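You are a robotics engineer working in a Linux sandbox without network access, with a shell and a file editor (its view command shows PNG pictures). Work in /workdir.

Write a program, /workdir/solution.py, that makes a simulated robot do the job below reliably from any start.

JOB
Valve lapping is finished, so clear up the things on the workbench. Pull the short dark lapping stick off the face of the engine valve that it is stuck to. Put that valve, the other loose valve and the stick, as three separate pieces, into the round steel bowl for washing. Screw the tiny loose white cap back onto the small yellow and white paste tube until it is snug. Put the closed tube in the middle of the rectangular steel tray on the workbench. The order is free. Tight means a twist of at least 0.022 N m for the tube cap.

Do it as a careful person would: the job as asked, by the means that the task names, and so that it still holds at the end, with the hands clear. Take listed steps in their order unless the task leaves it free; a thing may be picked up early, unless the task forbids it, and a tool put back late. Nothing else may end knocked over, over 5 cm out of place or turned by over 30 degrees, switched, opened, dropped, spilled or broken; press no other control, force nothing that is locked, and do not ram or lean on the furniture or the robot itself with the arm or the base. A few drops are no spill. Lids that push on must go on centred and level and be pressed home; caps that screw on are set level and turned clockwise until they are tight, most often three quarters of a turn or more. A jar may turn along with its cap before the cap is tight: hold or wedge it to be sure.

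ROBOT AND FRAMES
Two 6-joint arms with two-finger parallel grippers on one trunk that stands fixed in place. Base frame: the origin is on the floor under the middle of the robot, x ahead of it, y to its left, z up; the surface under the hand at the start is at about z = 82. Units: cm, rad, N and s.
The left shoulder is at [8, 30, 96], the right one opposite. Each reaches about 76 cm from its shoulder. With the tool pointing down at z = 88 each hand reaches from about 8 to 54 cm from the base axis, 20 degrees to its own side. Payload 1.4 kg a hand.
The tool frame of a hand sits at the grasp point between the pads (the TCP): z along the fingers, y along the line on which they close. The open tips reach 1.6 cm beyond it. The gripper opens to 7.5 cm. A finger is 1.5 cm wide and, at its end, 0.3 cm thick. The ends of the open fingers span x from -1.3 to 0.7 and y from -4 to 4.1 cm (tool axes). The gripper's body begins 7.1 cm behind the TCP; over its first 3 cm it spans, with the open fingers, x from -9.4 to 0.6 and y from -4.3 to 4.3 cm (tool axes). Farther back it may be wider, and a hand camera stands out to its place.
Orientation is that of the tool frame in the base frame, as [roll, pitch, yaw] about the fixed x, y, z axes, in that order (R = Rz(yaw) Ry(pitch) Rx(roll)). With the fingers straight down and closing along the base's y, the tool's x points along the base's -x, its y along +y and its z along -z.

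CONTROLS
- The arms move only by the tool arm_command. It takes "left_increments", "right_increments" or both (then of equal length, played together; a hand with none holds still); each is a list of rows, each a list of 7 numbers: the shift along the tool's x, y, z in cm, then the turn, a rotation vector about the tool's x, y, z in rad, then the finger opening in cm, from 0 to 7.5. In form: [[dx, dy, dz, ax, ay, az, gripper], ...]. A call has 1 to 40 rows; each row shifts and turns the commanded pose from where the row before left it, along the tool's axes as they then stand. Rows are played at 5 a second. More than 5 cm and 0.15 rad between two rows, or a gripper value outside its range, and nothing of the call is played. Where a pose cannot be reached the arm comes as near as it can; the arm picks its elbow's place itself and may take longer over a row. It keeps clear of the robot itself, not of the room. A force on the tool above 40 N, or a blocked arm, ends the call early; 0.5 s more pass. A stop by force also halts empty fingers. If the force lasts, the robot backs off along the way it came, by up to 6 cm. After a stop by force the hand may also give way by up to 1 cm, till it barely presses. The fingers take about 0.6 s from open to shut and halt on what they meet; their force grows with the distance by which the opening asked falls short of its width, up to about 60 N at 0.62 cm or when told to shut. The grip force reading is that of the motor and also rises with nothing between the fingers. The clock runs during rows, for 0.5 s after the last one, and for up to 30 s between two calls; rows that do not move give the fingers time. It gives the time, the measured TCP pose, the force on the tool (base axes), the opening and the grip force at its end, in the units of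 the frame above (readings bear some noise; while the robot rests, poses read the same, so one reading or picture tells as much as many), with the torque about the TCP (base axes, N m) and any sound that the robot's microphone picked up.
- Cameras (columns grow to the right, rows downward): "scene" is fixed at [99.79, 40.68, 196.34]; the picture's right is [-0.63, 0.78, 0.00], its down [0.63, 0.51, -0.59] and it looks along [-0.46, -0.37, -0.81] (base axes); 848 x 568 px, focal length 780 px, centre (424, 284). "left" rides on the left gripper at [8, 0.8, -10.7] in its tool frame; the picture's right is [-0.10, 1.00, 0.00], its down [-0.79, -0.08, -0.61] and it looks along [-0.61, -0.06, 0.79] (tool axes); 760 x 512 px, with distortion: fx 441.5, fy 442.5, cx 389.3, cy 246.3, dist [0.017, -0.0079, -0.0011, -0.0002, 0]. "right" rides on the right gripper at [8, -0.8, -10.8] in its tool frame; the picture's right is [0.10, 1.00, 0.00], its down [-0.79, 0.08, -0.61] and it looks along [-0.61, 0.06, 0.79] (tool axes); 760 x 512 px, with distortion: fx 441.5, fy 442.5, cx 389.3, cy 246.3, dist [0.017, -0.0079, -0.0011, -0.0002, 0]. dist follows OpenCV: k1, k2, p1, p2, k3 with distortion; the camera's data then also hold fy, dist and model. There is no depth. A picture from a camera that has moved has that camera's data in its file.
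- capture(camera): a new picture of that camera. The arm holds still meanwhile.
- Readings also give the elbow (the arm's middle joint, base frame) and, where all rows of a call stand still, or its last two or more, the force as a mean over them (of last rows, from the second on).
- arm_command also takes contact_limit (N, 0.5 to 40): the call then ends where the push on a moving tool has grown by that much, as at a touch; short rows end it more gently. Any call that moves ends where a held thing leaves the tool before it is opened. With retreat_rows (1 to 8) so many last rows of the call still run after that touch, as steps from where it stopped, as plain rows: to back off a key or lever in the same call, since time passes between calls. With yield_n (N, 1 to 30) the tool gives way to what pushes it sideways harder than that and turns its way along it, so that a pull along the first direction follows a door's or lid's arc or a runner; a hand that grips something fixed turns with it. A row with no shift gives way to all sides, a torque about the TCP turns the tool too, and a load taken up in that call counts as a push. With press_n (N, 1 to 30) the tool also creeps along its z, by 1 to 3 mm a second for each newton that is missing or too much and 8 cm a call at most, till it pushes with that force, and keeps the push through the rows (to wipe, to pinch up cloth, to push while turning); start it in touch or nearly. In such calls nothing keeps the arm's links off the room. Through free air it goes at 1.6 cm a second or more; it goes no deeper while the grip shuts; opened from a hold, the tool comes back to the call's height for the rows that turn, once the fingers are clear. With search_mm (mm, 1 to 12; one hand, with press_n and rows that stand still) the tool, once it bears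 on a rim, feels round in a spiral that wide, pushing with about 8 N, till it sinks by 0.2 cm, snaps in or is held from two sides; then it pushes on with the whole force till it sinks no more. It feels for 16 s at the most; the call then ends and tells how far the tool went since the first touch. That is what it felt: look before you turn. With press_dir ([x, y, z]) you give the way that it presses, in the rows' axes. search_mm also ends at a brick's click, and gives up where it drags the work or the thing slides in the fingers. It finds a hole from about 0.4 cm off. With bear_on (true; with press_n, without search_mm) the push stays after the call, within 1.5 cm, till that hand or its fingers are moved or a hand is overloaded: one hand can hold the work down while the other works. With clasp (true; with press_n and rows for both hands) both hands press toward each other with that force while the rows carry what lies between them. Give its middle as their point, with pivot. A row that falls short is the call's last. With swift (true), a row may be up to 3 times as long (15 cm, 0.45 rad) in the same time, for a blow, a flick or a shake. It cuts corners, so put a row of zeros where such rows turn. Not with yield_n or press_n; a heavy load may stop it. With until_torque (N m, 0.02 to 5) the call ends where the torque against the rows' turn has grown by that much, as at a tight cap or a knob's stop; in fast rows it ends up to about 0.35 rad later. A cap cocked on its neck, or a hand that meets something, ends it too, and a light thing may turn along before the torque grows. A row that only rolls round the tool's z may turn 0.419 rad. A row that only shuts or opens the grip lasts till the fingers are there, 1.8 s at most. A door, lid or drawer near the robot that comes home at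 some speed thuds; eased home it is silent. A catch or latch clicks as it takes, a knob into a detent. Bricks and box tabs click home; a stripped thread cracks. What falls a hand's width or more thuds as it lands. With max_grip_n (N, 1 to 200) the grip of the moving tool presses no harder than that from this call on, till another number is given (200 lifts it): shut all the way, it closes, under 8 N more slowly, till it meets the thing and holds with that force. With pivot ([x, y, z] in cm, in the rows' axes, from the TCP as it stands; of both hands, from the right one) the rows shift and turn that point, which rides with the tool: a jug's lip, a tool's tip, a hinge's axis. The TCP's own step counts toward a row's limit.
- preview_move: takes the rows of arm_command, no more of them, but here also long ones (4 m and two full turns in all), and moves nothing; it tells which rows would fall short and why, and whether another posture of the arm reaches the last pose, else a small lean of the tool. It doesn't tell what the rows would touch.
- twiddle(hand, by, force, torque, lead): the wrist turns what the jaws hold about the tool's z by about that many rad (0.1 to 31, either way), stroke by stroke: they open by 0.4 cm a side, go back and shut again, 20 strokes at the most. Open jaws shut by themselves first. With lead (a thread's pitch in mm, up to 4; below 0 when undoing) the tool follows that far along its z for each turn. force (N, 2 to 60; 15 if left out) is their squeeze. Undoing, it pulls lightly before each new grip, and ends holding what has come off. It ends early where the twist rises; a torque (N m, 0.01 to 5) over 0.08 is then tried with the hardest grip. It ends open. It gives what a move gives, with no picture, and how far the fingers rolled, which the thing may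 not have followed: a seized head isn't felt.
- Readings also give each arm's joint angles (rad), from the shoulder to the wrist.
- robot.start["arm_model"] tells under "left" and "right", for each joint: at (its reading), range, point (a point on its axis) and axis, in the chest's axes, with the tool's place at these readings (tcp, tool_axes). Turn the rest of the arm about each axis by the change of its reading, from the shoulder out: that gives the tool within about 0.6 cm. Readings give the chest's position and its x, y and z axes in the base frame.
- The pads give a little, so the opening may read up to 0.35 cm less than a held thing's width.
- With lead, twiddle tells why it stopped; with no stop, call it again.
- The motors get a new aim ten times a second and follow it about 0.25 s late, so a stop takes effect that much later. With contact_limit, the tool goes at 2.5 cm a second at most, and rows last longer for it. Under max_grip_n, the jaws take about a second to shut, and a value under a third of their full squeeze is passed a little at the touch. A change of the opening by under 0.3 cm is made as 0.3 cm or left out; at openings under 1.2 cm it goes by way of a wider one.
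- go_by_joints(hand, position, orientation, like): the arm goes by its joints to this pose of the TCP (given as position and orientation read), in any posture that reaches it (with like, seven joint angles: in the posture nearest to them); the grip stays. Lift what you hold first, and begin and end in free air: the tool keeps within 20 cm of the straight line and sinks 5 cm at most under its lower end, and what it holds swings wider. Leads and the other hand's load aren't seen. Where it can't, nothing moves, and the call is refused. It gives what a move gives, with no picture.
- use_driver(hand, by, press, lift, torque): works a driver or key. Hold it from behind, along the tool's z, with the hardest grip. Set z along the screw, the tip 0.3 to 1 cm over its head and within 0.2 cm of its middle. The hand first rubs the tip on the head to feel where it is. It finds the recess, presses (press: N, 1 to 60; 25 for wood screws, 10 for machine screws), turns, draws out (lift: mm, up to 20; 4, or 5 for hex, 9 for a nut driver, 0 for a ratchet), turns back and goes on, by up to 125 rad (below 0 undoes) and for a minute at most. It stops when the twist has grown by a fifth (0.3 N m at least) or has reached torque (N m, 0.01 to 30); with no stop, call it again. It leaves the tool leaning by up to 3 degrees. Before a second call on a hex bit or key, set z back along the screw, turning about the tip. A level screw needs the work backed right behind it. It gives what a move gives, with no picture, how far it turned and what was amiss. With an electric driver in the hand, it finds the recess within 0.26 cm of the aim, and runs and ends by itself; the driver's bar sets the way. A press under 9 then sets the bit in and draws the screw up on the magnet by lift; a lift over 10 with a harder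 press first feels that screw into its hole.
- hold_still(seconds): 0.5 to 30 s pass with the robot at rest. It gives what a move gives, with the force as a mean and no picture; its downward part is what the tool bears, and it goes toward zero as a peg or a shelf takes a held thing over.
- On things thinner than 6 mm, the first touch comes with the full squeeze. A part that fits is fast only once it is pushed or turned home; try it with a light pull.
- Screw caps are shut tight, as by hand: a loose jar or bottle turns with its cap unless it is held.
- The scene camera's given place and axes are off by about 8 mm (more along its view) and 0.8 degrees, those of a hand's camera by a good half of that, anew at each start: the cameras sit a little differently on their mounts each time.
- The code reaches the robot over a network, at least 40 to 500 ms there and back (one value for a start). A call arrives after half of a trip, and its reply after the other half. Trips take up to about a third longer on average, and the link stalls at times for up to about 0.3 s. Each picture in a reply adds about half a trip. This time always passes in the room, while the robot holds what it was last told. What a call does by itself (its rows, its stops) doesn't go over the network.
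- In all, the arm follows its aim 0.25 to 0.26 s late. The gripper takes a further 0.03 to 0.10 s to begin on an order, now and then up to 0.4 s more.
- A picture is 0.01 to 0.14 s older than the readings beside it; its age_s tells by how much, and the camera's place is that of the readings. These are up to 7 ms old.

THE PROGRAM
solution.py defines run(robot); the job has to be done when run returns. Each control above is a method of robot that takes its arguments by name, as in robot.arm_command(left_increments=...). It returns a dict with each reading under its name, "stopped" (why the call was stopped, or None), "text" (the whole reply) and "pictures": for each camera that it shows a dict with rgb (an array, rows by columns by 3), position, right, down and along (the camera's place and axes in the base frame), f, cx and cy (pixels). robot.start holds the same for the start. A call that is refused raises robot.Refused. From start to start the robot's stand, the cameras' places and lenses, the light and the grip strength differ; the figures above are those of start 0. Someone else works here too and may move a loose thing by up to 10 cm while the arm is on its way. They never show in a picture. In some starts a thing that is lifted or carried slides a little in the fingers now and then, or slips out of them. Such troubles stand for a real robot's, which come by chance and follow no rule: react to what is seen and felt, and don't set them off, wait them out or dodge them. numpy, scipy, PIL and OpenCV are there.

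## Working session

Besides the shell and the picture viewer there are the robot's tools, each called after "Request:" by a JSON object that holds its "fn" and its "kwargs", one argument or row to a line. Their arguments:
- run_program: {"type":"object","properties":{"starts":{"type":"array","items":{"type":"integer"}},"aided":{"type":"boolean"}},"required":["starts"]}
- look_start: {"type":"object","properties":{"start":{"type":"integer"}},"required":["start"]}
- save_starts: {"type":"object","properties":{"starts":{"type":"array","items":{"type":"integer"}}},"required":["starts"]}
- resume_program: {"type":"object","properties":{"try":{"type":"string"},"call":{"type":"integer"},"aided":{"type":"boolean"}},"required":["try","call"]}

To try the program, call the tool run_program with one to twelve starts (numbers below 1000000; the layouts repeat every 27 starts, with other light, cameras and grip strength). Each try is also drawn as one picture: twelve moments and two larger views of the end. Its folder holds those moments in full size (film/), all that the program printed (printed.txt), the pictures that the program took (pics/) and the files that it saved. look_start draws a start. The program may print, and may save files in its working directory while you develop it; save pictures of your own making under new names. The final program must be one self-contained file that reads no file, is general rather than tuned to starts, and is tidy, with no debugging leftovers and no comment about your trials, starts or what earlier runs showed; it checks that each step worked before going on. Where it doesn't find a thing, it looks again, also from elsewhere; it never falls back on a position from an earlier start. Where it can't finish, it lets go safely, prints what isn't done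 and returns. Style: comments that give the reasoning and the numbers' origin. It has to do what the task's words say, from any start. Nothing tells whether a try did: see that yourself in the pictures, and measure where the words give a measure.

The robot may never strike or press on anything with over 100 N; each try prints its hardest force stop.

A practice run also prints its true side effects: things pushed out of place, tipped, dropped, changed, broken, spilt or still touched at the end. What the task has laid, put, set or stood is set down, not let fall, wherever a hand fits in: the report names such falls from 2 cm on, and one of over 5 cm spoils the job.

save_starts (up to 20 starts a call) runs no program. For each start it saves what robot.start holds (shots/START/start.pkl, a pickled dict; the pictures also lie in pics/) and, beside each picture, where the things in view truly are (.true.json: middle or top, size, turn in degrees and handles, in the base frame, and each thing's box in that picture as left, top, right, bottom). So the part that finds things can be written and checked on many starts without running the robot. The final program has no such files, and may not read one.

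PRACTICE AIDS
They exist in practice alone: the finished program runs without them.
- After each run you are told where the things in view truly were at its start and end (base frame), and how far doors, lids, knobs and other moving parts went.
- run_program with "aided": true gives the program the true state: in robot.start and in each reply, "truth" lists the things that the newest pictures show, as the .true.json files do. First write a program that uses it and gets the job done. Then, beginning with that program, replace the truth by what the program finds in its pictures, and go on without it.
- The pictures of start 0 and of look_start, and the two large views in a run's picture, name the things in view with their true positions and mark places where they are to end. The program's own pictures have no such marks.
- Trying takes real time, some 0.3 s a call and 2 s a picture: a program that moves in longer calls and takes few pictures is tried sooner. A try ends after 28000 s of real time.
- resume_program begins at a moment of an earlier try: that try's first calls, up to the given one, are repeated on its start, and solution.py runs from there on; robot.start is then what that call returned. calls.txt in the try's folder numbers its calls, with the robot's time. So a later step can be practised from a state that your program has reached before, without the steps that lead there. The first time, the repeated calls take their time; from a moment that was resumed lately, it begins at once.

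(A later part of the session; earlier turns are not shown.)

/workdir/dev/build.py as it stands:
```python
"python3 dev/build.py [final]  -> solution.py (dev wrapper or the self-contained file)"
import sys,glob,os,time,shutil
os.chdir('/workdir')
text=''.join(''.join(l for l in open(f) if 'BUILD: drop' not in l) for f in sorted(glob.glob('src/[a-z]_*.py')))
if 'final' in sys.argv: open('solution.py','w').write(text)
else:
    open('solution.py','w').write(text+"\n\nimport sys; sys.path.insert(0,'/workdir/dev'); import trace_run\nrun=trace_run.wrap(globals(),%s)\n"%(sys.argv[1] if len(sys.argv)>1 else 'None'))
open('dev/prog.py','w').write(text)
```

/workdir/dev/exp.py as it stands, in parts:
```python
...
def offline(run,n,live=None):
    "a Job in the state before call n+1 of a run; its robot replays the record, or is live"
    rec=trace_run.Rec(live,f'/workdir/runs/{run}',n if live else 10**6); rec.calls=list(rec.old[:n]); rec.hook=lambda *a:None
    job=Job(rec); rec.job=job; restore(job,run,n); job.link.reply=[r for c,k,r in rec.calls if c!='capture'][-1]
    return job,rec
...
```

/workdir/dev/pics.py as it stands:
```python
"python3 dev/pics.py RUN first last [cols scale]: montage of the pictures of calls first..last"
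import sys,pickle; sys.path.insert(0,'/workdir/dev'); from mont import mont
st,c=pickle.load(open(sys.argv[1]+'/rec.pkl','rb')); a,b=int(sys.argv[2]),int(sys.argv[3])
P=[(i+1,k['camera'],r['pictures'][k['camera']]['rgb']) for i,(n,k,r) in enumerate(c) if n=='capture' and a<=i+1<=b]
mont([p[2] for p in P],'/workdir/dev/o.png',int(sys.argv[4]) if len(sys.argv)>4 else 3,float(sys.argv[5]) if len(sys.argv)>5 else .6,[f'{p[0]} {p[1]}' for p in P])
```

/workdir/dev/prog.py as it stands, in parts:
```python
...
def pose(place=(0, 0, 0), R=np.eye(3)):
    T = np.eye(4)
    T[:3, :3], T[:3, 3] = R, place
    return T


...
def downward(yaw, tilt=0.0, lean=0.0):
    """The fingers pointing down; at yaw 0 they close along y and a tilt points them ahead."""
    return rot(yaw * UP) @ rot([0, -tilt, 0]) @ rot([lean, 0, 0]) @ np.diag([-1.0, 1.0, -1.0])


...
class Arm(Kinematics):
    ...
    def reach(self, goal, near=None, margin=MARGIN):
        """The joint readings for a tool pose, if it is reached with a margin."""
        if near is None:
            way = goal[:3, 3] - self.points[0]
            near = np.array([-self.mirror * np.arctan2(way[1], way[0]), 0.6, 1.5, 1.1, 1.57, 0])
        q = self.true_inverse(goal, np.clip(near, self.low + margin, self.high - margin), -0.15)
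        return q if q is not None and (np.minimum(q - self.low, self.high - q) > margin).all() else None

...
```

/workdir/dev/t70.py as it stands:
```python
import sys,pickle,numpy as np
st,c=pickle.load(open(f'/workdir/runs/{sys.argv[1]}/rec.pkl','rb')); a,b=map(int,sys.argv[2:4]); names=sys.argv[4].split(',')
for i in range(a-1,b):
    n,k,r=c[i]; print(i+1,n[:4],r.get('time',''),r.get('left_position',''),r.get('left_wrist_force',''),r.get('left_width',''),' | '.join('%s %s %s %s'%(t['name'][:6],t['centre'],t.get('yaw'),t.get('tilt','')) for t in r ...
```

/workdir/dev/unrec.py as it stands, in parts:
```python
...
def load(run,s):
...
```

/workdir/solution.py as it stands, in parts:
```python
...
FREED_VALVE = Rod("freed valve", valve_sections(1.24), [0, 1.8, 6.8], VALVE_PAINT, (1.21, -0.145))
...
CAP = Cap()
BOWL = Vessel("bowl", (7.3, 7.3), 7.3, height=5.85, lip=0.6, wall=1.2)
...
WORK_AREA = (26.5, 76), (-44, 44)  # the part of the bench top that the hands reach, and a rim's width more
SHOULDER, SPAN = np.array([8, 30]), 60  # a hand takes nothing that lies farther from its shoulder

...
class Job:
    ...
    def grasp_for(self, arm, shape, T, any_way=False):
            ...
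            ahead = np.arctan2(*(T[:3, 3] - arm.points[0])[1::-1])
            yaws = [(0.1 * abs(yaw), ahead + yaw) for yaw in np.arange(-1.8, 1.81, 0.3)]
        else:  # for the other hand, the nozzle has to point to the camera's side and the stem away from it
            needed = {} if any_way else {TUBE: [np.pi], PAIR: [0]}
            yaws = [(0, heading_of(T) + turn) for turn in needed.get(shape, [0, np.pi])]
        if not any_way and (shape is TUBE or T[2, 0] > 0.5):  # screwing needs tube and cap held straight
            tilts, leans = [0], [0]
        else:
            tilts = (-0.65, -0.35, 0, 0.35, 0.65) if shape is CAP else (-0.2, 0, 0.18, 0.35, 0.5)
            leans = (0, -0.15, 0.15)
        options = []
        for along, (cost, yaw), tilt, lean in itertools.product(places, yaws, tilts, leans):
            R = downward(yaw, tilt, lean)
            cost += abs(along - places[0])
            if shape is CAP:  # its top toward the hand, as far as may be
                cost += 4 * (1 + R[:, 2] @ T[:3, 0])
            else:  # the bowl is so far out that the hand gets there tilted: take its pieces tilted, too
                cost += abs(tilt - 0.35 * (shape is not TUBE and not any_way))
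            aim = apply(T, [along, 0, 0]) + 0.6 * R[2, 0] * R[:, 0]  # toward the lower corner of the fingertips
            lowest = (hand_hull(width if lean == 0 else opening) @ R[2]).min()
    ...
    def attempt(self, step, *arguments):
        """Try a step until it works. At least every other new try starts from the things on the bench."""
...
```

Request:
{"fn": "run_program", "kwargs": {
  "starts": [620,621,622,623,624,625,626,627],
  "aided": true
}}

```text
start 620: the program ran to its end; ended at 552 s after 209 calls; force stops 0; side effects: none; picture: runs/047_start620/film.png
truly, at the start (base frame, cm): intake valve middle [51.9, 15.4, 83.5], turned -90.0 degrees; steel wash bowl middle [63.0, 28.0, 85.0], turned -90.0 degrees; exhaust valve middle [47.9, 25.2, 82.6], turned 148.0 degrees; lapping stick middle [45.9, 18.2, 82.9], turned -90.0 degrees; valve paste tube middle [45.0, -6.1, 82.9], turned 90.0 degrees; small steel tray middle [61.0, -12.0, 84.0], turned -90.0 degrees; wire brush middle [42.4, -38.6, 82.8], turned -90.0 degrees; tube cap middle [45.0, 10.0, 82.4], turned -90.0 degrees; paint brush middle [65.0, -38.0, 82.7], turned -70.0 degrees
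truly, at the end (base frame, cm): intake valve middle [63.1, 25.8, 83.1], turned -85.0 degrees; steel wash bowl middle [63.0, 28.0, 85.0], turned -90.0 degrees; exhaust valve middle [63.8, 29.9, 83.0], turned -63.0 degrees; lapping stick middle [63.5, 28.0, 83.2], turned -94.0 degrees; valve paste tube middle [60.6, -11.7, 83.1], turned 128.0 degrees; small steel tray middle [61.0, -12.0, 84.0], turned -90.0 degrees; wire brush middle [42.4, -38.6, 82.8], turned -90.0 degrees; left workbench drawer middle [49.7, 36.7, 67.0], slid to 0.0 (shut 0.0, open 32.0); right workbench drawer middle [49.7, -21.8, 67.0], slid to 0.0 (shut 0.0, open 32.0); tube cap middle [62.0, -14.3, 83.2], turned -135.0 degrees; paint brush middle [65.0, -38.0, 82.7], turned -70.0 degrees
truly, parts that move: left workbench drawer slides from 0 (shut) to 320 (open) mm: 0 at the start, 0 to 0 on the way, 0 at the end; right workbench drawer slides from 0 (shut) to 320 (open) mm: 0 at the start, 0 to 0 on the way, 0 at the end
The job is done.

start 621: the program ran to its end; ended at 573 s after 239 calls; force stops 0; side effects: none; picture: runs/047_start621/film.png
truly, at the start (base frame, cm): intake valve middle [46.9, 5.4, 83.5], turned -90.0 degrees; steel wash bowl middle [58.0, 18.0, 85.0], turned -90.0 degrees; exhaust valve middle [42.9, 15.2, 82.6], turned 148.0 degrees; lapping stick middle [40.9, 8.2, 82.9], turned -90.0 degrees; valve paste tube middle [40.0, -16.1, 82.9], turned 90.0 degrees; small steel tray middle [56.0, -22.0, 84.0], turned -90.0 degrees; wire brush middle [37.4, -48.6, 82.8], turned -90.0 degrees; paint brush middle [60.0, -48.0, 82.7], turned -70.0 degrees; tube cap middle [40.0, 0.0, 82.4], turned -90.0 degrees; cotton rag middle [62.8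, 57.6, 82.1], its own corners [[52.0, 68.3, 82.2], [52.1, 46.7, 82.2], [73.9, 46.8, 82.1], [73.5, 68.8, 82.2]], 98% lying open
truly, at the end (base frame, cm): intake valve middle [57.6, 16.1, 83.1], turned -101.0 degrees; steel wash bowl middle [58.0, 18.0, 85.0], turned -90.0 degrees; exhaust valve middle [58.1, 20.3, 83.1], turned -115.0 degrees; lapping stick middle [58.1, 17.4, 83.1], turned 64.0 degrees; valve paste tube middle [56.0, -21.6, 83.1], turned 103.0 degrees; small steel tray middle [56.0, -22.0, 84.0], turned -90.0 degrees; wire brush middle [37.4, -48.6, 82.8], turned -90.0 degrees; tube cap middle [56.1, -24.5, 83.2], turned -17.0 degrees; right workbench drawer middle [44.7, -31.8, 67.0], slid to 0.0 (shut 0.0, open 32.0); paint brush middle [60.0, -48.0, 82.7], turned -70.0 degrees
truly, parts that move: left workbench drawer slides from 0 (shut) to 320 (open) mm: 0 at the start, 0 to 0 on the way, 0 at the end; right workbench drawer slides from 0 (shut) to 320 (open) mm: 0 at the start, 0 to 0 on the way, 0 at the end
The job is done.

start 622: the program ran to its end; ended at 546 s after 214 calls; force stops 0; side effects: none; picture: runs/047_start622/film.png
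truly, at the start (base frame, cm): intake valve middle [51.9, 5.4, 83.5], turned -90.0 degrees; steel wash bowl middle [63.0, 18.0, 85.0], turned -90.0 degrees; exhaust valve middle [47.9, 15.2, 82.6], turned 148.0 degrees; lapping stick middle [45.9, 8.2, 82.9], turned -90.0 degrees; valve paste tube middle [45.0, -16.1, 82.9], turned 90.0 degrees; small steel tray middle [61.0, -22.0, 84.0], turned -90.0 degrees; wire brush middle [42.4, -48.6, 82.8], turned -90.0 degrees; tube cap middle [45.0, 0.0, 82.4], turned -90.0 degrees; paint brush middle [65.0, -48.0, 82.7], turned -70.0 degrees; cotton rag middle [67.8, 57.6, 82.1], its own corners [[57.0, 68.3, 82.2], [57.1, 46.7, 82.2], [78.9, 46.8, 82.1], [78.5, 68.8, 82.2]], 98% lying open
truly, at the end (base frame, cm): intake valve middle [62.7, 16.0, 83.1], turned -94.0 degrees; steel wash bowl middle [63.0, 18.1, 85.0], turned -90.0 degrees; exhaust valve middle [62.8, 20.0, 83.1], turned -111.0 degrees; lapping stick middle [63.1, 18.3, 83.2], turned -99.0 degrees; valve paste tube middle [61.7, -22.6, 83.1], turned -67.0 degrees; small steel tray middle [61.0, -22.0, 84.0], turned -90.0 degrees; wire brush middle [42.4, -48.6, 82.8], turned -90.0 degrees; tube cap middle [61.0, -19.7, 83.2], turned 14.0 degrees; left workbench drawer middle [49.7, 26.7, 67.0], slid to 0.0 (shut 0.0, open 32.0); right workbench drawer middle [49.7, -31.8, 67.0], slid to 0.0 (shut 0.0, open 32.0); paint brush middle [65.0, -48.0, 82.7], turned -70.0 degrees
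truly, parts that move: left workbench drawer slides from 0 (shut) to 320 (open) mm: 0 at the start, 0 to 0 on the way, 0 at the end; right workbench drawer slides from 0 (shut) to 320 (open) mm: 0 at the start, 0 to 0 on the way, 0 at the end
The job is done.

start 623: the program ran to its end; ended at 519 s after 214 calls; force stops 0; side effects: none; picture: runs/047_start623/film.png
truly, at the start (base frame, cm): intake valve middle [51.9, 15.4, 83.5], turned -90.0 degrees; steel wash bowl middle [63.0, 28.0, 85.0], turned -90.0 degrees; exhaust valve middle [47.9, 25.2, 82.6], turned 148.0 degrees; lapping stick middle [45.9, 18.2, 82.9], turned -90.0 degrees; valve paste tube middle [45.0, -6.1, 82.9], turned 90.0 degrees; small steel tray middle [61.0, -12.0, 84.0], turned -90.0 degrees; wire brush middle [42.4, -38.6, 82.8], turned -90.0 degrees; tube cap middle [45.0, 10.0, 82.4], turned -90.0 degrees; paint brush middle [65.0, -38.0, 82.7], turned -70.0 degrees
truly, at the end (base frame, cm): intake valve middle [63.1, 26.0, 83.1], turned -83.0 degrees; steel wash bowl middle [63.0, 28.0, 85.0], turned -90.0 degrees; exhaust valve middle [63.4, 30.4, 83.1], turned 52.0 degrees; lapping stick middle [63.1, 27.9, 83.1], turned -83.0 degrees; valve paste tube middle [61.7, -12.0, 83.1], turned 27.0 degrees; small steel tray middle [61.0, -12.0, 84.0], turned -90.0 degrees; wire brush middle [42.4, -38.6, 82.8], turned -90.0 degrees; tube cap middle [58.9, -12.8, 83.2], turned 125.0 degrees; right workbench drawer middle [49.7, -21.8, 67.0], slid to 0.0 (shut 0.0, open 32.0); left workbench drawer middle [49.7, 36.7, 67.0], slid to 0.0 (shut 0.0, open 32.0); paint brush middle [65.0, -38.0, 82.7], turned -70.0 degrees
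truly, parts that move: left workbench drawer slides from 0 (shut) to 320 (open) mm: 0 at the start, 0 to 0 on the way, 0 at the end; right workbench drawer slides from 0 (shut) to 320 (open) mm: 0 at the start, 0 to 0 on the way, 0 at the end
The job is done.

start 624: the program ran to its end; ended at 529 s after 219 calls; force stops 0; side effects: none; picture: runs/047_start624/film.png
truly, at the start (base frame, cm): intake valve middle [46.9, 10.4, 83.5], turned -90.0 degrees; steel wash bowl middle [58.0, 23.0, 85.0], turned -90.0 degrees; exhaust valve middle [42.9, 20.2, 82.6], turned 148.0 degrees; lapping stick middle [40.9, 13.2, 82.9], turned -90.0 degrees; valve paste tube middle [40.0, -11.1, 82.9], turned 90.0 degrees; small steel tray middle [56.0, -17.0, 84.0], turned -90.0 degrees; wire brush middle [37.4, -43.6, 82.8], turned -90.0 degrees; paint brush middle [60.0, -43.0, 82.7], turned -70.0 degrees; tube cap middle [40.0, 5.0, 82.4], turned -90.0 degrees; cotton rag middle [62.8, 62.6, 82.1], its own corners [[52.0, 73.3, 82.2], [52.1, 51.7, 82.2], [73.9, 51.8, 82.1], [73.5, 73.8, 82.2]], 98% lying open
truly, at the end (base frame, cm): intake valve middle [57.9, 20.7, 83.1], turned -101.0 degrees; steel wash bowl middle [58.0, 23.0, 85.0], turned -90.0 degrees; exhaust valve middle [58.6, 24.4, 83.0], turned -95.0 degrees; lapping stick middle [57.7, 22.9, 83.2], turned -82.0 degrees; valve paste tube middle [56.8, -16.5, 83.1], turned 111.0 degrees; small steel tray middle [56.0, -17.0, 84.0], turned -90.0 degrees; wire brush middle [37.4, -43.6, 82.8], turned -90.0 degrees; tube cap middle [57.4, -19.4, 83.2], turned -155.0 degrees; right workbench drawer middle [44.7, -26.8, 67.0], slid to 0.0 (shut 0.0, open 32.0); paint brush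 middle [60.0, -43.0, 82.7], turned -70.0 degrees
truly, parts that move: left workbench drawer slides from 0 (shut) to 320 (open) mm: 0 at the start, 0 to 0 on the way, 0 at the end; right workbench drawer slides from 0 (shut) to 320 (open) mm: 0 at the start, 0 to 0 on the way, 0 at the end
The job is done.

start 625: the program ran to its end; ended at 571 s after 242 calls; force stops 0; side effects: none; picture: runs/047_start625/film.png
truly, at the start (base frame, cm): intake valve middle [51.9, 10.4, 83.5], turned -90.0 degrees; steel wash bowl middle [63.0, 23.0, 85.0], turned -90.0 degrees; exhaust valve middle [47.9, 20.2, 82.6], turned 148.0 degrees; lapping stick middle [45.9, 13.2, 82.9], turned -90.0 degrees; valve paste tube middle [45.0, -11.1, 82.9], turned 90.0 degrees; small steel tray middle [61.0, -17.0, 84.0], turned -90.0 degrees; wire brush middle [42.4, -43.6, 82.8], turned -90.0 degrees; tube cap middle [45.0, 5.0, 82.4], turned -90.0 degrees; paint brush middle [65.0, -43.0, 82.7], turned -70.0 degrees; cotton rag middle [67.8, 62.6, 82.1], its own corners [[57.0, 73.3, 82.2], [57.1, 51.7, 82.2], [78.9, 51.8, 82.1], [78.5, 73.8, 82.2]], 98% lying open
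truly, at the end (base frame, cm): intake valve middle [63.3, 21.0, 83.1], turned -131.0 degrees; steel wash bowl middle [63.0, 23.0, 85.0], turned -90.0 degrees; exhaust valve middle [63.8, 25.4, 83.1], turned 49.0 degrees; lapping stick middle [63.8, 23.1, 83.2], turned 86.0 degrees; valve paste tube middle [61.0, -17.5, 83.1], turned -77.0 degrees; small steel tray middle [61.0, -17.0, 84.0], turned -90.0 degrees; wire brush middle [42.4, -43.6, 82.8], turned -90.0 degrees; right workbench drawer middle [49.7, -26.8, 67.0], slid to 0.0 (shut 0.0, open 32.0); left workbench drawer middle [49.7, 31.7, 67.0], slid to 0.0 (shut 0.0, open 32.0); tube cap middle [60.8, -14.6, 83.2], turned -178.0 degrees; paint brush middle [65.0, -43.0, 82.7], turned -70.0 degrees
truly, parts that move: left workbench drawer slides from 0 (shut) to 320 (open) mm: 0 at the start, 0 to 0 on the way, 0 at the end; right workbench drawer slides from 0 (shut) to 320 (open) mm: 0 at the start, 0 to 0 on the way, 0 at the end
Setback: injected slip.
Setback: the right arm stopped (stopped in row 15 (right hand): the held thing left the tool; the commanded pose is now the measured one).
The job is done.

start 626: the program ran to its end; ended at 533 s after 220 calls; force stops 0; side effects: none; picture: runs/047_start626/film.png
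truly, at the start (base frame, cm): intake valve middle [46.9, 5.4, 83.5], turned -90.0 degrees; steel wash bowl middle [58.0, 18.0, 85.0], turned -90.0 degrees; exhaust valve middle [42.9, 15.2, 82.6], turned 148.0 degrees; lapping stick middle [40.9, 8.2, 82.9], turned -90.0 degrees; valve paste tube middle [40.0, -16.1, 82.9], turned 90.0 degrees; small steel tray middle [56.0, -22.0, 84.0], turned -90.0 degrees; wire brush middle [37.4, -48.6, 82.8], turned -90.0 degrees; paint brush middle [60.0, -48.0, 82.7], turned -70.0 degrees; tube cap middle [40.0, 0.0, 82.4], turned -90.0 degrees; cotton rag middle [62.8, 57.6, 82.1], its own corners [[52.0, 68.3, 82.2], [52.1, 46.7, 82.2], [73.9, 46.8, 82.1], [73.5, 68.8, 82.2]], 98% lying open
truly, at the end (base frame, cm): intake valve middle [57.6, 15.7, 83.3], turned 66.0 degrees; steel wash bowl middle [58.0, 18.0, 85.0], turned -90.0 degrees; exhaust valve middle [58.3, 20.4, 83.1], turned -128.0 degrees; lapping stick middle [58.6, 17.8, 83.1], turned 85.0 degrees; valve paste tube middle [55.9, -21.7, 83.1], turned 123.0 degrees; small steel tray middle [56.0, -22.0, 84.0], turned -90.0 degrees; wire brush middle [37.4, -48.6, 82.8], turned -90.0 degrees; tube cap middle [57.1, -24.4, 83.2], turned 20.0 degrees; right workbench drawer middle [44.7, -31.8, 67.0], slid to 0.0 (shut 0.0, open 32.0); paint brush middle [60.0, -48.0, 82.7], turned -70.0 degrees
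truly, parts that move: left workbench drawer slides from 0 (shut) to 320 (open) mm: 0 at the start, 0 to 0 on the way, 0 at the end; right workbench drawer slides from 0 (shut) to 320 (open) mm: 0 at the start, 0 to 0 on the way, 0 at the end
Setback: injected slip.
The job is done.

start 627: the program ran to its end; ended at 880 s after 312 calls; force stops 0; side effects: none; picture: runs/047_start627/film.png
truly, at the start (base frame, cm): intake valve middle [51.9, 5.4, 83.5], turned -90.0 degrees; steel wash bowl middle [63.0, 18.0, 85.0], turned -90.0 degrees; exhaust valve middle [47.9, 15.2, 82.6], turned 148.0 degrees; lapping stick middle [45.9, 8.2, 82.9], turned -90.0 degrees; valve paste tube middle [45.0, -16.1, 82.9], turned 90.0 degrees; small steel tray middle [61.0, -22.0, 84.0], turned -90.0 degrees; wire brush middle [42.4, -48.6, 82.8], turned -90.0 degrees; tube cap middle [45.0, 0.0, 82.4], turned -90.0 degrees; paint brush middle [65.0, -48.0, 82.7], turned -70.0 degrees; cotton rag middle [67.8, 57.6, 82.1], its own corners [[57.0, 68.3, 82.2], [57.1, 46.7, 82.2], [78.9, 46.8, 82.1], [78.5, 68.8, 82.2]], 98% lying open
truly, at the end (base frame, cm): intake valve middle [59.6, -0.3, 82.8], turned 102.0 degrees; steel wash bowl middle [63.0, 18.0, 85.0], turned -90.0 degrees; exhaust valve middle [62.9, 20.2, 83.1], turned -120.0 degrees; lapping stick middle [63.3, 17.8, 83.1], turned -93.0 degrees; valve paste tube middle [61.2, -21.5, 83.1], turned 100.0 degrees; small steel tray middle [61.0, -22.0, 84.0], turned -90.0 degrees; wire brush middle [42.4, -48.6, 82.8], turned -90.0 degrees; tube cap middle [61.2, -24.4, 83.2], turned 1.0 degrees; right workbench drawer middle [49.7, -31.8, 67.0], slid to 0.0 (shut 0.0, open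 32.0); left workbench drawer middle [49.7, 26.7, 67.0], slid to 0.0 (shut 0.0, open 32.0); paint brush middle [65.0, -48.0, 82.7], turned -70.0 degrees
truly, parts that move: left workbench drawer slides from 0 (shut) to 320 (open) mm: 0 at the start, 0 to 0 on the way, 0 at the end; right workbench drawer slides from 0 (shut) to 320 (open) mm: 0 at the start, 0 to 0 on the way, 0 at the end
Setback: injected slip.
Setback: the left hand gets no hold of the freed valve.
Setback: the left hand gets no hold of the freed valve.
Setback: the left hand gets no hold of the freed valve.
Setback: the left hand gets no hold of the freed valve.
Setback: the left hand gets no hold of the freed valve.
Setback: the left hand gets no hold of the freed valve.
Setback: the left hand gets no hold of the freed valve.
Setback: the left hand gets no hold of the freed valve.
Setback: the left hand gets no hold of the freed valve.
Setback: the left hand gets no hold of the freed valve.
Not done: the freed valve into the bowl.
```

```bash
cd /workdir && grep -n "INJECTED" runs/047_*/log.txt | cut -c1-200; grep -n -A40 "INJECTED" runs/047_start627/log.txt | cut -c1-200 | head -70; grep -B6 -A12 "STOP" runs/047_start625/log.txt | cut -c1-200
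```

```text
runs/047_start620/log.txt:38: 52   160s    INJECTED loose grip left stick with its valve 0.66
runs/047_start621/log.txt:41: 54   166s    INJECTED loose grip left stick with its valve 0.68
runs/047_start622/log.txt:51: 67   189s    INJECTED loose grip right freed valve 0.42
runs/047_start622/log.txt:104:121   329s    INJECTED loose grip right tube 2.76
runs/047_start623/log.txt:77: 93   241s    INJECTED loose grip left freed valve 0.44
runs/047_start623/log.txt:186:200   472s    INJECTED loose grip right tube 2.66
runs/047_start624/log.txt:19: 35   107s    INJECTED loose grip left loose valve 0.44
runs/047_start624/log.txt:52: 78   187s    INJECTED loose grip left stick 0.67
runs/047_start625/log.txt:39: 55   156s    INJECTED slip left stick with its valve [35.97  0.73 87.25]
runs/047_start626/log.txt:39: 53   155s    INJECTED slip left stick with its valve [37.21  1.19 87.67]
runs/047_start627/log.txt:53: 73   201s    INJECTED slip right freed valve [43.24 -2.27 87.84]
53: 73   201s    INJECTED slip right freed valve [43.24 -2.27 87.84]
54- 73   201s   SETBACK in lay_on_bench injected slip
55- 73   201s recover 
56- 73   201s separate 
57- 73   201s stow left stick bowl 0.00
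58- 73   201s take left stick
59- 73   201s put_into left bowl 0.00
60- 76   211s    search bowl [63.46 17.72  0.  ] 0.84 [0]
61- 76   211s set_down left T[63.43 17.76 85.47] x[-0.81  0.17 -0.56] 9.85
62- 77   215s    settle left [63.43 17.76 86.47] miss [0.2  0.03 0.18] [ 0.2 -0.4  0.2] q [0.22 0.99 0.89 0.68 1.59 0.01] [1]
63- 79   218s    fingers left w 1.88 [1]
64- 81   221s seen_in bowl stick
65- 81   221s look_at [63.46 17.72 82.  ] 28 -2
66- 83   228s    search bowl [63.44 17.92  0.  ] 0.87 [0]
67- 83   228s    on_floor stick [ 0.31 -0.2   1.23 -0.21] 0.55 [0]
68- 83   228s    on_floor loose valve [-0.18  2.01  1.14  3.  ] 0.59 [0]
69- 83   228s    (negative test)
70- 83   228s    on_floor freed valve [ 1.7  -1.06  1.22  2.86] 0.16 [0]
71- 83   228s stow left freed valve bowl -2.20
72- 83   228s take left freed valve
73- 85   243s    search freed valve [59.4  -0.72 -2.94] 0.65 [0]
74- 85   243s bring_within_reach left freed valve
75- 85   243s find freed valve
76- 85   243s look_at [60.28 -0.54 82.72] 23
77- 88   260s    search freed valve [59.14 -0.58 -2.93] 0.88 [0]
78- 88   260s bring_within_reach left freed valve
79- 88   260s find freed valve
80- 88   260s look_at [60.01 -0.39 82.72] 23
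81- 90   266s    search freed valve [59.11 -0.54 -2.93] 0.87 [0]
82- 90   266s bring_within_reach left freed valve
83- 90   266s find freed valve
84- 90   266s look_at [59.98 -0.35 82.72] 23
85- 92   272s    search freed valve [59.13 -0.54 -2.93] 0.87 [0]
86- 92   272s bring_within_reach left freed valve
87- 92   272s find freed valve
88- 92   272s look_at [60.   -0.35 82.72] 23
89- 94   279s    search freed valve [59.16 -0.56 -2.93] 0.87 [0]
90- 94   279s bring_within_reach left freed valve
91- 94   279s find freed valve
92- 94   279s look_at [60.03 -0.37 82.72] 23
93- 96   285s    search freed valve [59.17 -0.69 -2.93] 0.86 [0]
126   323s take right tube
129   333s    search tube [ 45.57 -11.02  -1.77] 0.82 [0]
132   339s    settle right [ 45.09 -13.36  86.16] miss [-0.   -0.08  0.06] [-0.2 -0.  -0.2] q [ 0.51  0.79  1.2   1.15  1.55 -0.94] [3]
134   341s outlined tube (.)
135   344s    fingers right w 2.76 [1]
135   344s    holds tube [2.13 0.   0.77] [ 1.    0.01 -0.06] tip z 82.22
137   349s    STOP stopped in row 15 (right hand): the held thing left the tool; the commanded pose is now the measured one
137   349s   SETBACK in close_tube the right arm stopped (stopped in row 15 (right hand): the held thing left the tool; the commanded pose is now the measured one)
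137   349s recover 
137   349s close_tube 
137   349s take_cap 
137   349s take left cap
137   349s take right tube
139   351s    search tube [40.56 -4.7  -2.24] 0.81 [0]
141   356s    search tube [40.55 -4.72 -2.24] 0.70 [0]
145   364s    settle right [39.06 -6.6  86.16] miss [-0.15 -0.03 -0.12] [-0.1  0.3  0.1] q [ 0.67  0.78  1.23  1.14  1.54 -0.31] [4]
147   366s outlined tube (.)
148   369s    fingers right w 2.71 [1]
148   369s    holds tube [1.99 0.   0.79] [ 1.   -0.   -0.06] tip z 82.23
--
214   490s turn_cap 0.51
214   490s grip_cap 0.51
215   495s    move_cap -175>-125 h 1.20 at [ 1.28 -0.04  0.14] F [-7.27 -2.9   0.55] Tz 0.083 [1]
218   497s    settle left [33.5   4.06 96.63] miss [-0.03 -0.06  0.11] [ 0.1  0.  -0.2] q [0.59 0.17 1.75 0.86 1.39 0.55] [3]
219   499s    fingers left w 1.40 [1]
219   499s    holds cap [0.06 0.   1.86] [ 0.  0. -1.] tip z 94.77
220   504s    STOP stopped in row 17 (left hand): the held thing left the tool; the commanded pose is now the measured one
221   505s    fingers left w 2.81 [1]
222   507s    move_cap -228>-260 h 1.20 at [ 1.69 -0.67  0.15] F [-0.57 -1.7   0.64] Tz -0.050 [1]
223   510s    move_cap -260>-175 h 1.20 at [ 1.34 -0.48 -0.04] F [ 6.23 -2.25  0.31] Tz 0.091 [1]
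225   512s    settle left [33.12  4.74 97.91] miss [0.2  0.19 0.04] [ 0.4 -0.3  0.7] q [ 0.69  0.13  1.72  0.9   1.44 -0.23] [2]
227   512s    measure tube in right [ 2.11 -0.04  1.35] x[0.99 0.01 0.11] fit 0.65 | cap in right [ 1.61 -0.03  1.32] x[1.   0.   0.09] fit 0.78 | cap on tube [-0.51 -0.01 -0.03] tilt 1.4 e [ 0.13  0.
228   515s    fingers left w 2.81 [1]
229   517s stow right tube tray
229   517s take right tube
229   517s put_into right tray 0.00
232   526s    search tray [ 61.47 -18.59   1.54] 0.81 [0]
232   526s set_down right T[ 61.17 -17.58  85.05] x[0.02 1.   0.  ] 7.95
234   530s    settle right [ 61.17 -17.58  86.05] miss [-0.18  0.02  0.13] [-0.2 -0.2  0.1] q [0.18 0.94 0.98 0.92 1.6  1.69] [2]
```

```bash
cd /workdir && python3 dev/t70.py 047_start627 66 90 intake,lapp 2>&1 | cut -c1-200; python3 dev/t71.py 047
```

```text
66 arm_ 187.9 [36.0, 0.57, 86.71] [-0.4, 0.0, 0.4] 0.68 intake [45.4, 0.1, 86.2] -90.0 90 | lappin [35.2, 0.2, 86.4] -90.0 91 
67 capt     intake [45.5, 0.1, 86.2] -90.0 90 | lappin [35.2, 0.2, 86.4] -90.0 91 
68 capt     intake [45.5, 0.1, 86.2] -90.0 90 | lappin [35.2, 0.2, 86.4] -90.0 91 
69 arm_ 191.8 [36.01, 0.56, 86.71] [-0.5, 0.0, 0.0] 0.68 intake [45.1, -3.1, 88.1] -91.0 89 | lappin [35.2, 0.2, 86.4] -90.0 91 
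70 arm_ 196.5 [38.09, 30.01, 85.63] [-2.7, -1.0, -0.7] 0.68 intake [45.1, -3.1, 88.2] -91.0 89 | lappin [37.6, 29.9, 85.0] -77.0 93 
71 arm_ 198.1 [38.1, 30.02, 85.63] [-2.7, -0.9, -0.1] 0.68 intake [44.0, -2.0, 87.3] -98.0 82 | lappin [37.6, 29.9, 85.0] -77.0 93 
72 arm_ 199.9 [38.1, 30.02, 85.63] [-1.9, -0.5, 0.7] 0.68 intake [58.9, 1.3, 82.8] 118.0 81 | lappin [37.6, 29.9, 85.0] -77.0 93 
73 arm_ 201.3 [38.11, 30.02, 85.64] [-2.9, -0.3, 0.7] 0.68 intake [49.8, -0.5, 82.8] -97.0 81 | lappin [37.6, 29.9, 85.0] -77.0 93 
74 arm_ 207.4 [38.13, 30.04, 85.64] [-2.7, -1.1, -0.6] 0.68 intake [59.6, -0.3, 82.8] 102.0 81 | lappin [37.6, 29.9, 85.0] -77.0 93 
75 arm_ 211.0 [60.12, 18.2, 94.81] [-9.1, 2.1, -2.9] 0.68 intake [59.6, -0.3, 82.8] 102.0 81 | lappin [59.9, 18.5, 94.1] -47.0 110 
76 capt     intake [59.6, -0.3, 82.8] 102.0 81 | lappin [59.9, 18.5, 94.1] -47.0 110 
77 arm_ 215.1 [63.5, 17.7, 86.23] [5.5, -1.0, 0.5] 0.68 intake [59.6, -0.3, 82.8] 102.0 81 | lappin [63.3, 17.9, 85.4] -46.0 110 
78 arm_ 216.6 [63.24, 17.57, 85.0] [-2.7, -0.2, 1.1] 0.68 intake [59.6, -0.3, 82.8] 102.0 81 | lappin [63.0, 17.9, 84.3] -47.0 110 
79 arm_ 217.9 [63.24, 17.6, 85.0] [-4.3, 0.3, -0.6] 1.88 intake [59.6, -0.3, 82.8] 102.0 81 | lappin [63.3, 17.8, 83.1] -93.0 92 
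80 arm_ 219.2 [63.17, 17.74, 86.33] [-1.7, 0.7, -2.9] 1.88 intake [59.6, -0.3, 82.8] 102.0 81 | lappin [63.3, 17.8, 83.1] -93.0 92 
81 arm_ 221.4 [60.42, 18.23, 94.7] [7.0, -1.6, -0.4] 1.88 intake [59.6, -0.3, 82.8] 102.0 81 | lappin [63.3, 17.8, 83.1] -93.0 92 
82 arm_ 227.6 [57.77, 16.02, 95.57] [2.0, -0.1, -0.3] 1.88 intake [59.6, -0.3, 82.8] 102.0 81 | lappin [63.3, 17.8, 83.1] -93.0 92 
83 capt     intake [59.6, -0.3, 82.8] 102.0 81 | lappin [63.3, 17.8, 83.1] -93.0 92 
84 arm_ 242.6 [40.85, -1.83, 89.39] [2.8, -3.0, 1.3] 2.38 intake [59.6, -0.3, 82.8] 102.0 81 | lappin [63.3, 17.8, 83.1] -93.0 92 
85 capt     intake [59.6, -0.3, 82.8] 102.0 81 | lappin [63.3, 17.8, 83.1] -93.0 92 
86 arm_ 252.2 [31.03, 29.76, 98.41] [-0.1, -0.3, 0.6] 2.38 intake [59.6, -0.3, 82.8] 102.0 81 | lappin [63.3, 17.8, 83.1] -93.0 92 
87 arm_ 259.7 [31.01, 29.79, 98.4] [2.0, -1.1, 0.9] 2.38 intake [59.6, -0.3, 82.8] 102.0 81 | lappin [63.3, 17.8, 83.1] -93.0 92 
88 capt     intake [59.6, -0.3, 82.8] 102.0 81 | lappin [63.3, 17.8, 83.1] -93.0 92 
89 arm_ 266.0 [30.99, 29.79, 98.4] [2.9, 0.0, 1.1] 2.38 intake [59.6, -0.3, 82.8] 102.0 81 | lappin [63.3, 17.8, 83.1] -93.0 92 
90 capt     intake [59.6, -0.3, 82.8] 102.0 81 | lappin [63.3, 17.8, 83.1] -93.0 92 
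047_start620 68 r freed valve dz -0.5 dtilt 0 w 0.35
047_start621 143 r tube dz -0.4 dtilt -0 w 2.62
047_start622 123 r tube dz -0.4 dtilt -1 w 2.70
047_start623 
047_start624 80 l stick dz 0.1 dtilt 13 w 0.67; 88 l stick dz -0.1 dtilt -16 w 0.67
047_start625 55 l stick with its valve dz -3.6 dtilt 6 w 0.00; 137 r tube dz -3.4 dtilt 2 w 0.81; 231 r tube dz 0.1 dtilt 15 w 2.68
047_start626 53 l stick with its valve dz -3.9 dtilt 1 w 0.00; 129 r tube dz -0.4 dtilt -0 w 2.73
047_start627 73 r freed valve dz -4.5 dtilt 1 w 0.00
```

```bash
cd /workdir && grep -l "left the tool\|slipped out" runs/*/printed.txt | while read f; do echo $f $(grep -c "left the tool\|slipped out" $f) $(ls $(dirname $f) | grep -c rec.pkl); done; ls runs | wc -l; cat > dev/t83.py <<'E'
import sys,glob,pickle,gc,os,numpy as np
for d in sorted(glob.glob('/workdir/runs/0[2-9]*_start*')):
    if not os.path.exists(d+'/rec.pkl') or not os.path.exists(d+'/states.pkl') or not os.path.exists(d+'/printed.txt'): continue
    if 'left the tool' not in open(d+'/printed.txt').read(): continue
    st,c=pickle.load(open(d+'/rec.pkl','rb')); S=pickle.load(open(d+'/states.pkl','rb'))
    NAME={'loose valve':'exhaust valve','freed valve':'intake valve','stick':'lapping stick','stick with its valve':'lapping stick','tube':'valve paste tube','cap':'tube cap'}
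    for i,(n,k,r) in enumerate(c):
        if n=='arm_command' and r.get('stopped') and 'left the tool' in r['stopped'] and S.get(i):
            a=int('right hand' in r['stopped']); load=S[i]['arms'][a]['load']; side=['left','right'][a]
            if load is None or (load=='cap' and S[i].get('flags',(0,0))[1]): continue
            tr=[(j,t['centre'],t.get('yaw'),t.get('tilt')) for j in (i-1,i,i+1,i+4,i+8) if j<len(c) for t in c[j][2].get('truth',[]) if t['name']==NAME[load]]
            print(d.split('/')[-1],i+1,side,load,r[side+'_position'],tr,flush=True)
    del c,S; gc.collect()
E
timeout 550 python3 dev/t83.py
```

```text
runs/010_start5/printed.txt 2 0
runs/015_start5/printed.txt 1 1
runs/018_start5/printed.txt 1 1
runs/022_start11/printed.txt 1 1
runs/022_start8/printed.txt 1 1
runs/024_start13/printed.txt 2 1
runs/024_start14/printed.txt 2 1
runs/025_start43/printed.txt 1 0
runs/028_start24/printed.txt 1 1
runs/029_start18/printed.txt 1 1
runs/029_start31/printed.txt 2 1
runs/030_start104/printed.txt 1 1
runs/031_start115/printed.txt 1 1
runs/031_start116/printed.txt 1 1
runs/032_start122/printed.txt 1 1
runs/032_start123/printed.txt 1 1
runs/032_start129/printed.txt 1 1
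runs/033_start542/printed.txt 1 0
runs/033_start543/printed.txt 1 0
runs/043_start166/printed.txt 1 1
runs/043_start173/printed.txt 1 1
runs/044_start186/printed.txt 1 1
runs/045_start607/printed.txt 1 0
runs/047_start625/printed.txt 1 1
175
022_start8 51 left stick with its valve [38.14, 3.59, 86.91] [(49, [40.7, 13.3, 85.2], -88.0, 95), (50, [35.9, -2.5, 82.9], 54.0, 96), (51, [35.1, -3.7, 82.9], 56.0, 96), (54, [35.1, -3.7, 82.9], 56.0, 96), (58, [34.9, -4.1, 82.9], 63.0, 95)]
024_start14 142 right tube [36.7, -4.23, 86.27] [(140, [37.6, -3.7, 83.6], -174.0, 111), (141, [38.6, -3.6, 82.9], 7.0, 87), (142, [38.6, -3.6, 82.9], 7.0, 87), (145, [38.6, -3.6, 82.9], 7.0, 87), (149, [34.6, 1.5, 92.1], -61.0, 21)]
028_start24 116 right tube [34.95, -2.57, 89.14] [(114, [44.6, -11.2, 85.0], 77.0, 87), (115, [37.4, 0.3, 82.9], 46.0, 87), (116, [37.4, 0.3, 82.9], 46.0, 87), (119, [37.4, 0.3, 82.9], 46.0, 87), (123, [37.3, 0.3, 82.9], 51.0, 88)]
029_start18 141 left cap [33.96, 2.26, 97.08] [(139, [34.2, 2.5, 95.3], -51.0, 20), (140, [34.3, 2.4, 94.3], -48.0, 22), (141, [34.3, 2.4, 94.3], -48.0, 22), (144, [33.9, -31.2, 85.5], 78.0, 88), (148, [33.9, -31.2, 85.5], 78.0, 88)]
029_start31 51 left stick with its valve [44.43, 9.42, 86.76] [(49, [45.7, 13.3, 85.2], -92.0, 95), (50, [44.6, 11.4, 82.9], -107.0, 96), (51, [44.6, 11.4, 82.9], -107.0, 96), (54, [44.6, 11.4, 82.9], -107.0, 96), (58, [44.6, 11.4, 82.9], -107.0, 96)]
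029_start31 135 right tube [40.74, -8.52, 86.41] [(133, [44.9, -11.2, 85.1], 94.0, 87), (134, [42.2, -8.1, 82.9], 78.0, 87), (135, [42.2, -8.1, 82.9], 78.0, 87), (138, [42.2, -8.1, 82.9], 78.0, 87), (142, [42.2, -8.1, 82.9], 78.0, 87)]
030_start104 140 right tube [32.09, -0.86, 89.75] [(138, [39.7, -11.2, 85.2], 85.0, 87), (139, [35.5, 0.2, 82.9], -9.0, 87), (140, [35.5, 0.2, 82.9], -9.0, 87), (143, [35.5, 0.2, 82.9], -9.0, 87), (147, [35.5, 0.1, 82.9], -5.0, 88)]
031_start115 117 right tube [39.93, -4.17, 86.99] [(115, [44.7, -6.2, 85.2], 70.0, 87), (116, [42.2, -3.8, 82.9], 72.0, 87), (117, [42.2, -3.8, 82.9], 72.0, 87), (120, [42.2, -3.8, 82.9], 72.0, 87), (124, [42.2, -3.8, 82.9], 72.0, 87)]
031_start116 121 right tube [40.07, -13.34, 86.52] [(119, [39.8, -11.1, 82.9], 89.0, 87), (120, [39.4, -10.4, 82.9], 85.0, 87), (121, [39.4, -10.4, 82.9], 85.0, 87), (124, [39.4, -10.4, 82.9], 85.0, 87), (128, [39.3, -10.4, 82.9], 83.0, 88)]
032_start122 124 right tube [35.11, -3.57, 89.29] [(122, [44.8, -11.1, 85.1], 77.0, 87), (123, [37.8, -4.6, 82.9], 47.0, 87), (124, [37.8, -4.6, 82.9], 47.0, 87), (127, [37.8, -4.6, 82.9], 47.0, 87), (131, [37.8, -4.6, 82.9], 47.0, 87)]
032_start123 53 left stick with its valve [40.58, 2.9, 87.83] [(51, [40.8, 8.3, 84.6], -146.0, 82), (52, [39.8, 4.5, 82.9], 63.0, 95), (53, [39.8, 4.5, 82.9], 63.0, 95), (56, [39.8, 4.5, 82.9], 63.0, 95), (60, [39.8, 4.6, 82.9], 63.0, 95)]
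032_start129 51 left stick with its valve [44.69, 4.65, 87.19] [(49, [45.6, 8.2, 84.7], -144.0, 81), (50, [44.5, 5.9, 82.9], -68.0, 95), (51, [44.5, 5.9, 82.9], -68.0, 95), (54, [44.5, 5.9, 82.9], -68.0, 95), (58, [44.5, 5.9, 82.9], -69.0, 95)]
043_start166 95 left freed valve [38.19, 4.64, 85.98] [(93, [38.6, 3.7, 82.7], -85.0, 82), (94, [40.6, 3.7, 82.7], -89.0, 82), (95, [40.6, 3.7, 82.7], -89.0, 82), (98, [40.6, 3.7, 82.7], -89.0, 82), (102, [40.6, 3.7, 82.7], -89.0, 82)]
043_start173 118 right tube [34.43, -1.88, 90.86] [(116, [45.0, -16.2, 85.1], 63.0, 88), (117, [38.6, 1.1, 82.9], 8.0, 87), (118, [38.6, 1.1, 82.9], 8.0, 87), (121, [38.6, 1.1, 82.9], 8.0, 87), (125, [38.6, 1.1, 82.9], 8.0, 87)]
044_start186 93 left freed valve [54.36, 11.92, 94.88] [(91, [39.6, -0.3, 85.1], -102.0, 81), (92, [52.4, 5.0, 82.8], -63.0, 81), (93, [52.4, 5.0, 82.8], -63.0, 81), (96, [52.4, 5.0, 82.8], -63.0, 81), (100, [52.6, 4.7, 82.8], -64.0, 82)]
047_start625 137 right tube [37.51, -5.46, 87.11] [(135, [45.0, -11.1, 85.1], 94.0, 88), (136, [39.4, -4.7, 82.9], 63.0, 87), (137, [39.4, -4.7, 82.9], 63.0, 87), (140, [39.4, -4.7, 82.9], 63.0, 87), (144, [39.4, -4.7, 82.9], 63.0, 87)]
```

```bash
cd /workdir && cat > dev/t84.py <<'E'
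import sys,time; sys.path.insert(0,'/workdir/dev'); from exp import *
np.set_printoptions(precision=2,suppress=True,linewidth=220)
job,rec=offline('047_start627',85); L=job.left
for tilt,lean in itertools.product((0,0.2,0.35,0.5,0.65,0.8,-0.35,-0.6),(0,)):
    yaw0=-0.5
    out=[]
    for yaw in ((0,0.4,0.8) if tilt>=0 else (np.pi-0.6,np.pi-0.3)):
        best=0
        for d in np.arange(48,70,0.5):
            p=L.points[0]*[1,1,0]+[d*np.cos(yaw0),d*np.sin(yaw0),83.4]
            if L.reach(pose(p,downward(yaw0+yaw,tilt,lean))) is not None: best=d
        out.append(best)
    print(tilt,lean,out)
for lean in (0,.15,.3,.45):
    best=0
    for s in (1,-1):
      for d in np.arange(48,70,0.5):
        p=L.points[0]*[1,1,0]+[d*np.cos(yaw0),d*np.sin(yaw0),83.4]
        if L.reach(pose(p,downward(yaw0+np.pi/2,0,s*lean))) is not None: best=max(best,d)
    print('lean',lean,best)
print(L.points, L.low, L.high)
E
timeout 560 python3 dev/t84.py
```

```text
0 0 [0, 0, 0]
0.2 0 [np.float64(51.0), np.float64(51.0), np.float64(51.0)]
0.35 0 [np.float64(54.5), np.float64(54.0), np.float64(53.5)]
0.5 0 [np.float64(58.5), np.float64(57.5), np.float64(56.0)]
0.65 0 [np.float64(62.0), np.float64(61.0), np.float64(58.5)]
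0.8 0 [np.float64(65.5), np.float64(64.0), np.float64(61.0)]
-0.35 0 [0, 0]
-0.6 0 [0, 0]
lean 0 50.5
lean 0.15 54.0
lean 0.3 58.0
lean 0.45 61.5
[[  6.01  30.    91.92]
 [  8.01  30.01  96.01]
 [ 19.88  30.06 119.59]
 [ 44.1   30.16 112.53]
 [ 48.05  30.17 105.13]
 [ 44.1   30.18 101.6 ]] [-2.58 -1.54  0.03 -1.54  0.03 -2.06] [3.02 2.06 3.05 1.54 3.11 2.06]
```

```bash
cd /workdir && cat > dev/e47.py <<'E'
import sys; sys.path.insert(0,'/workdir/dev'); from ed import *
sub(D,'''        else:
            tilts = (-0.65, -0.35, 0, 0.35, 0.65) if shape is CAP else (-0.2, 0, 0.18, 0.35, 0.5)
            leans = (0, -0.15, 0.15)
''','''        else:  # every 0.15 rad of slant reaches 3.5 cm farther out, where a fallen piece may have rolled
            tilts = (-0.65, -0.35, 0, 0.35, 0.65) if shape is CAP else (-0.2, 0, 0.18, 0.35, 0.5, 0.65, 0.75)
            leans = (0, -0.15, 0.15, -0.3, 0.3)
''')
sub(B,"np.array([8, 30]), 60 ","np.array([8, 30]), 63 ")
E
python3 dev/e47.py; cat > dev/t85.py <<'E'
from exp import *
def f(job):
    print(job.attempt(job.stow,job.left,FREED_VALVE,BOWL,-2.2))
    print(job.attempt(job.finish))
E
python3 dev/build.py && echo "import sys; sys.path.insert(0,'/workdir/dev'); import exp,t85; run=exp.resume('047_start627',84,t85.f)" > solution.py; sed -n 82,86p runs/047_start627/calls.txt | cut -c1-100
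```

```text
82 227.6 s arm_command
83 227.9 s capture
84 242.6 s arm_command
85 242.9 s capture
86 252.2 s arm_command
```

Request:
{"fn": "resume_program", "kwargs": {
  "try": "047_start627",
  "call": 84,
  "aided": true
}}

```text
start 627: the program ran to its end; ended at 319 s after 23 calls; force stops 0; side effects: none; picture: runs/048_start627/film.png
truly, at the start (base frame, cm): intake valve middle [51.9, 5.4, 83.5], turned -90.0 degrees; steel wash bowl middle [63.0, 18.0, 85.0], turned -90.0 degrees; exhaust valve middle [47.9, 15.2, 82.6], turned 148.0 degrees; lapping stick middle [45.9, 8.2, 82.9], turned -90.0 degrees; valve paste tube middle [45.0, -16.1, 82.9], turned 90.0 degrees; small steel tray middle [61.0, -22.0, 84.0], turned -90.0 degrees; wire brush middle [42.4, -48.6, 82.8], turned -90.0 degrees; tube cap middle [45.0, 0.0, 82.4], turned -90.0 degrees; paint brush middle [65.0, -48.0, 82.7], turned -70.0 degrees; cotton rag middle [67.8, 57.6, 82.1], its own corners [[57.0, 68.3, 82.2], [57.1, 46.7, 82.2], [78.9, 46.8, 82.1], [78.5, 68.8, 82.2]], 98% lying open
truly, at the end (base frame, cm): intake valve middle [62.7, 16.0, 83.1], turned 78.0 degrees; steel wash bowl middle [63.0, 18.0, 85.0], turned -90.0 degrees; exhaust valve middle [62.9, 20.2, 83.1], turned -120.0 degrees; lapping stick middle [63.4, 17.9, 83.1], turned -93.0 degrees; valve paste tube middle [45.0, -16.1, 82.9], turned 90.0 degrees; small steel tray middle [61.0, -22.0, 84.0], turned -90.0 degrees; wire brush middle [42.4, -48.6, 82.8], turned -90.0 degrees; right workbench drawer middle [49.7, -31.8, 67.0], slid to 0.0 (shut 0.0, open 32.0); tube cap middle [45.1, 0.0, 82.4], turned -90.0 degrees; left workbench drawer middle [49.7, 26.7, 67.0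], slid to 0.0 (shut 0.0, open 32.0); paint brush middle [65.0, -48.0, 82.7], turned -70.0 degrees
truly, parts that move: right workbench drawer slides from 0 (shut) to 320 (open) mm: 0 at the start, 0 to 0 on the way, 0 at the end; left workbench drawer slides from 0 (shut) to 320 (open) mm: 0 at the start, 0 to 0 on the way, 0 at the end
True
True
```

```bash
cd /workdir && cut -c1-200 runs/048_start627/log.txt | head -30; python3 dev/pics.py runs/048_start627 85 108 4 0.45
```

```text
 84     0s stow left freed valve bowl -2.20
 84     0s take left freed valve
 86   244s    search freed valve [59.63 -0.64 -2.94] 0.61 [0]
 86   244s find freed valve
 86   244s look_at [44.2  -2.14 82.72] 23
 89   255s    search freed valve [59.08 -0.55 -2.93] 0.88 [0]
 92   268s    search freed valve [59.71 -0.71 -2.93] 0.85 [0]
 93   273s    settle left [61.11 -0.25 86.31] miss [-0.06 -0.04  0.06] [-0.1  0.2  0.3] q [0.57 1.12 0.7  0.66 1.95 0.6 ] [1]
 95   274s outlined freed valve (.)
 96   277s    fingers left w 0.34 [1]
 96   277s    holds freed valve [-1.1   0.    2.05] [ 0.82 -0.07 -0.57] tip z 82.32
 97   279s put_into left bowl -2.20
 99   282s    search bowl [63.53 17.99  0.  ] 0.86 [0]
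 99   282s set_down left T[64.31 15.81 84.95] x[-0.75  0.16 -0.64] 9.85
100   286s    settle left [64.31 15.81 85.95] miss [-0.23  0.09 -0.1 ] [0.1 0.3 0.2] q [0.25 0.94 1.05 0.48 1.61 0.04] [1]
102   289s    fingers left w 1.54 [1]
104   293s seen_in bowl freed valve
104   293s look_at [63.53 17.99 82.  ] 28 -2
106   299s    search bowl [63.33 17.78  0.  ] 0.86 [0]
106   299s    on_floor stick [ 0.48 -0.03  1.23 -0.21] 0.53 [0]
106   299s    on_floor loose valve [-0.01  2.34  1.14  2.93] 0.58 [0]
106   299s    on_floor freed valve [-0.17 -1.91  1.22  2.93] 0.57 [0]
106   299s    (negative test)
106   299s    on_floor freed valve [-0.58  2.01  1.22 -0.07] 0.18 [0]
106   299s finish 
106   299s recover 
106   299s recover 
```

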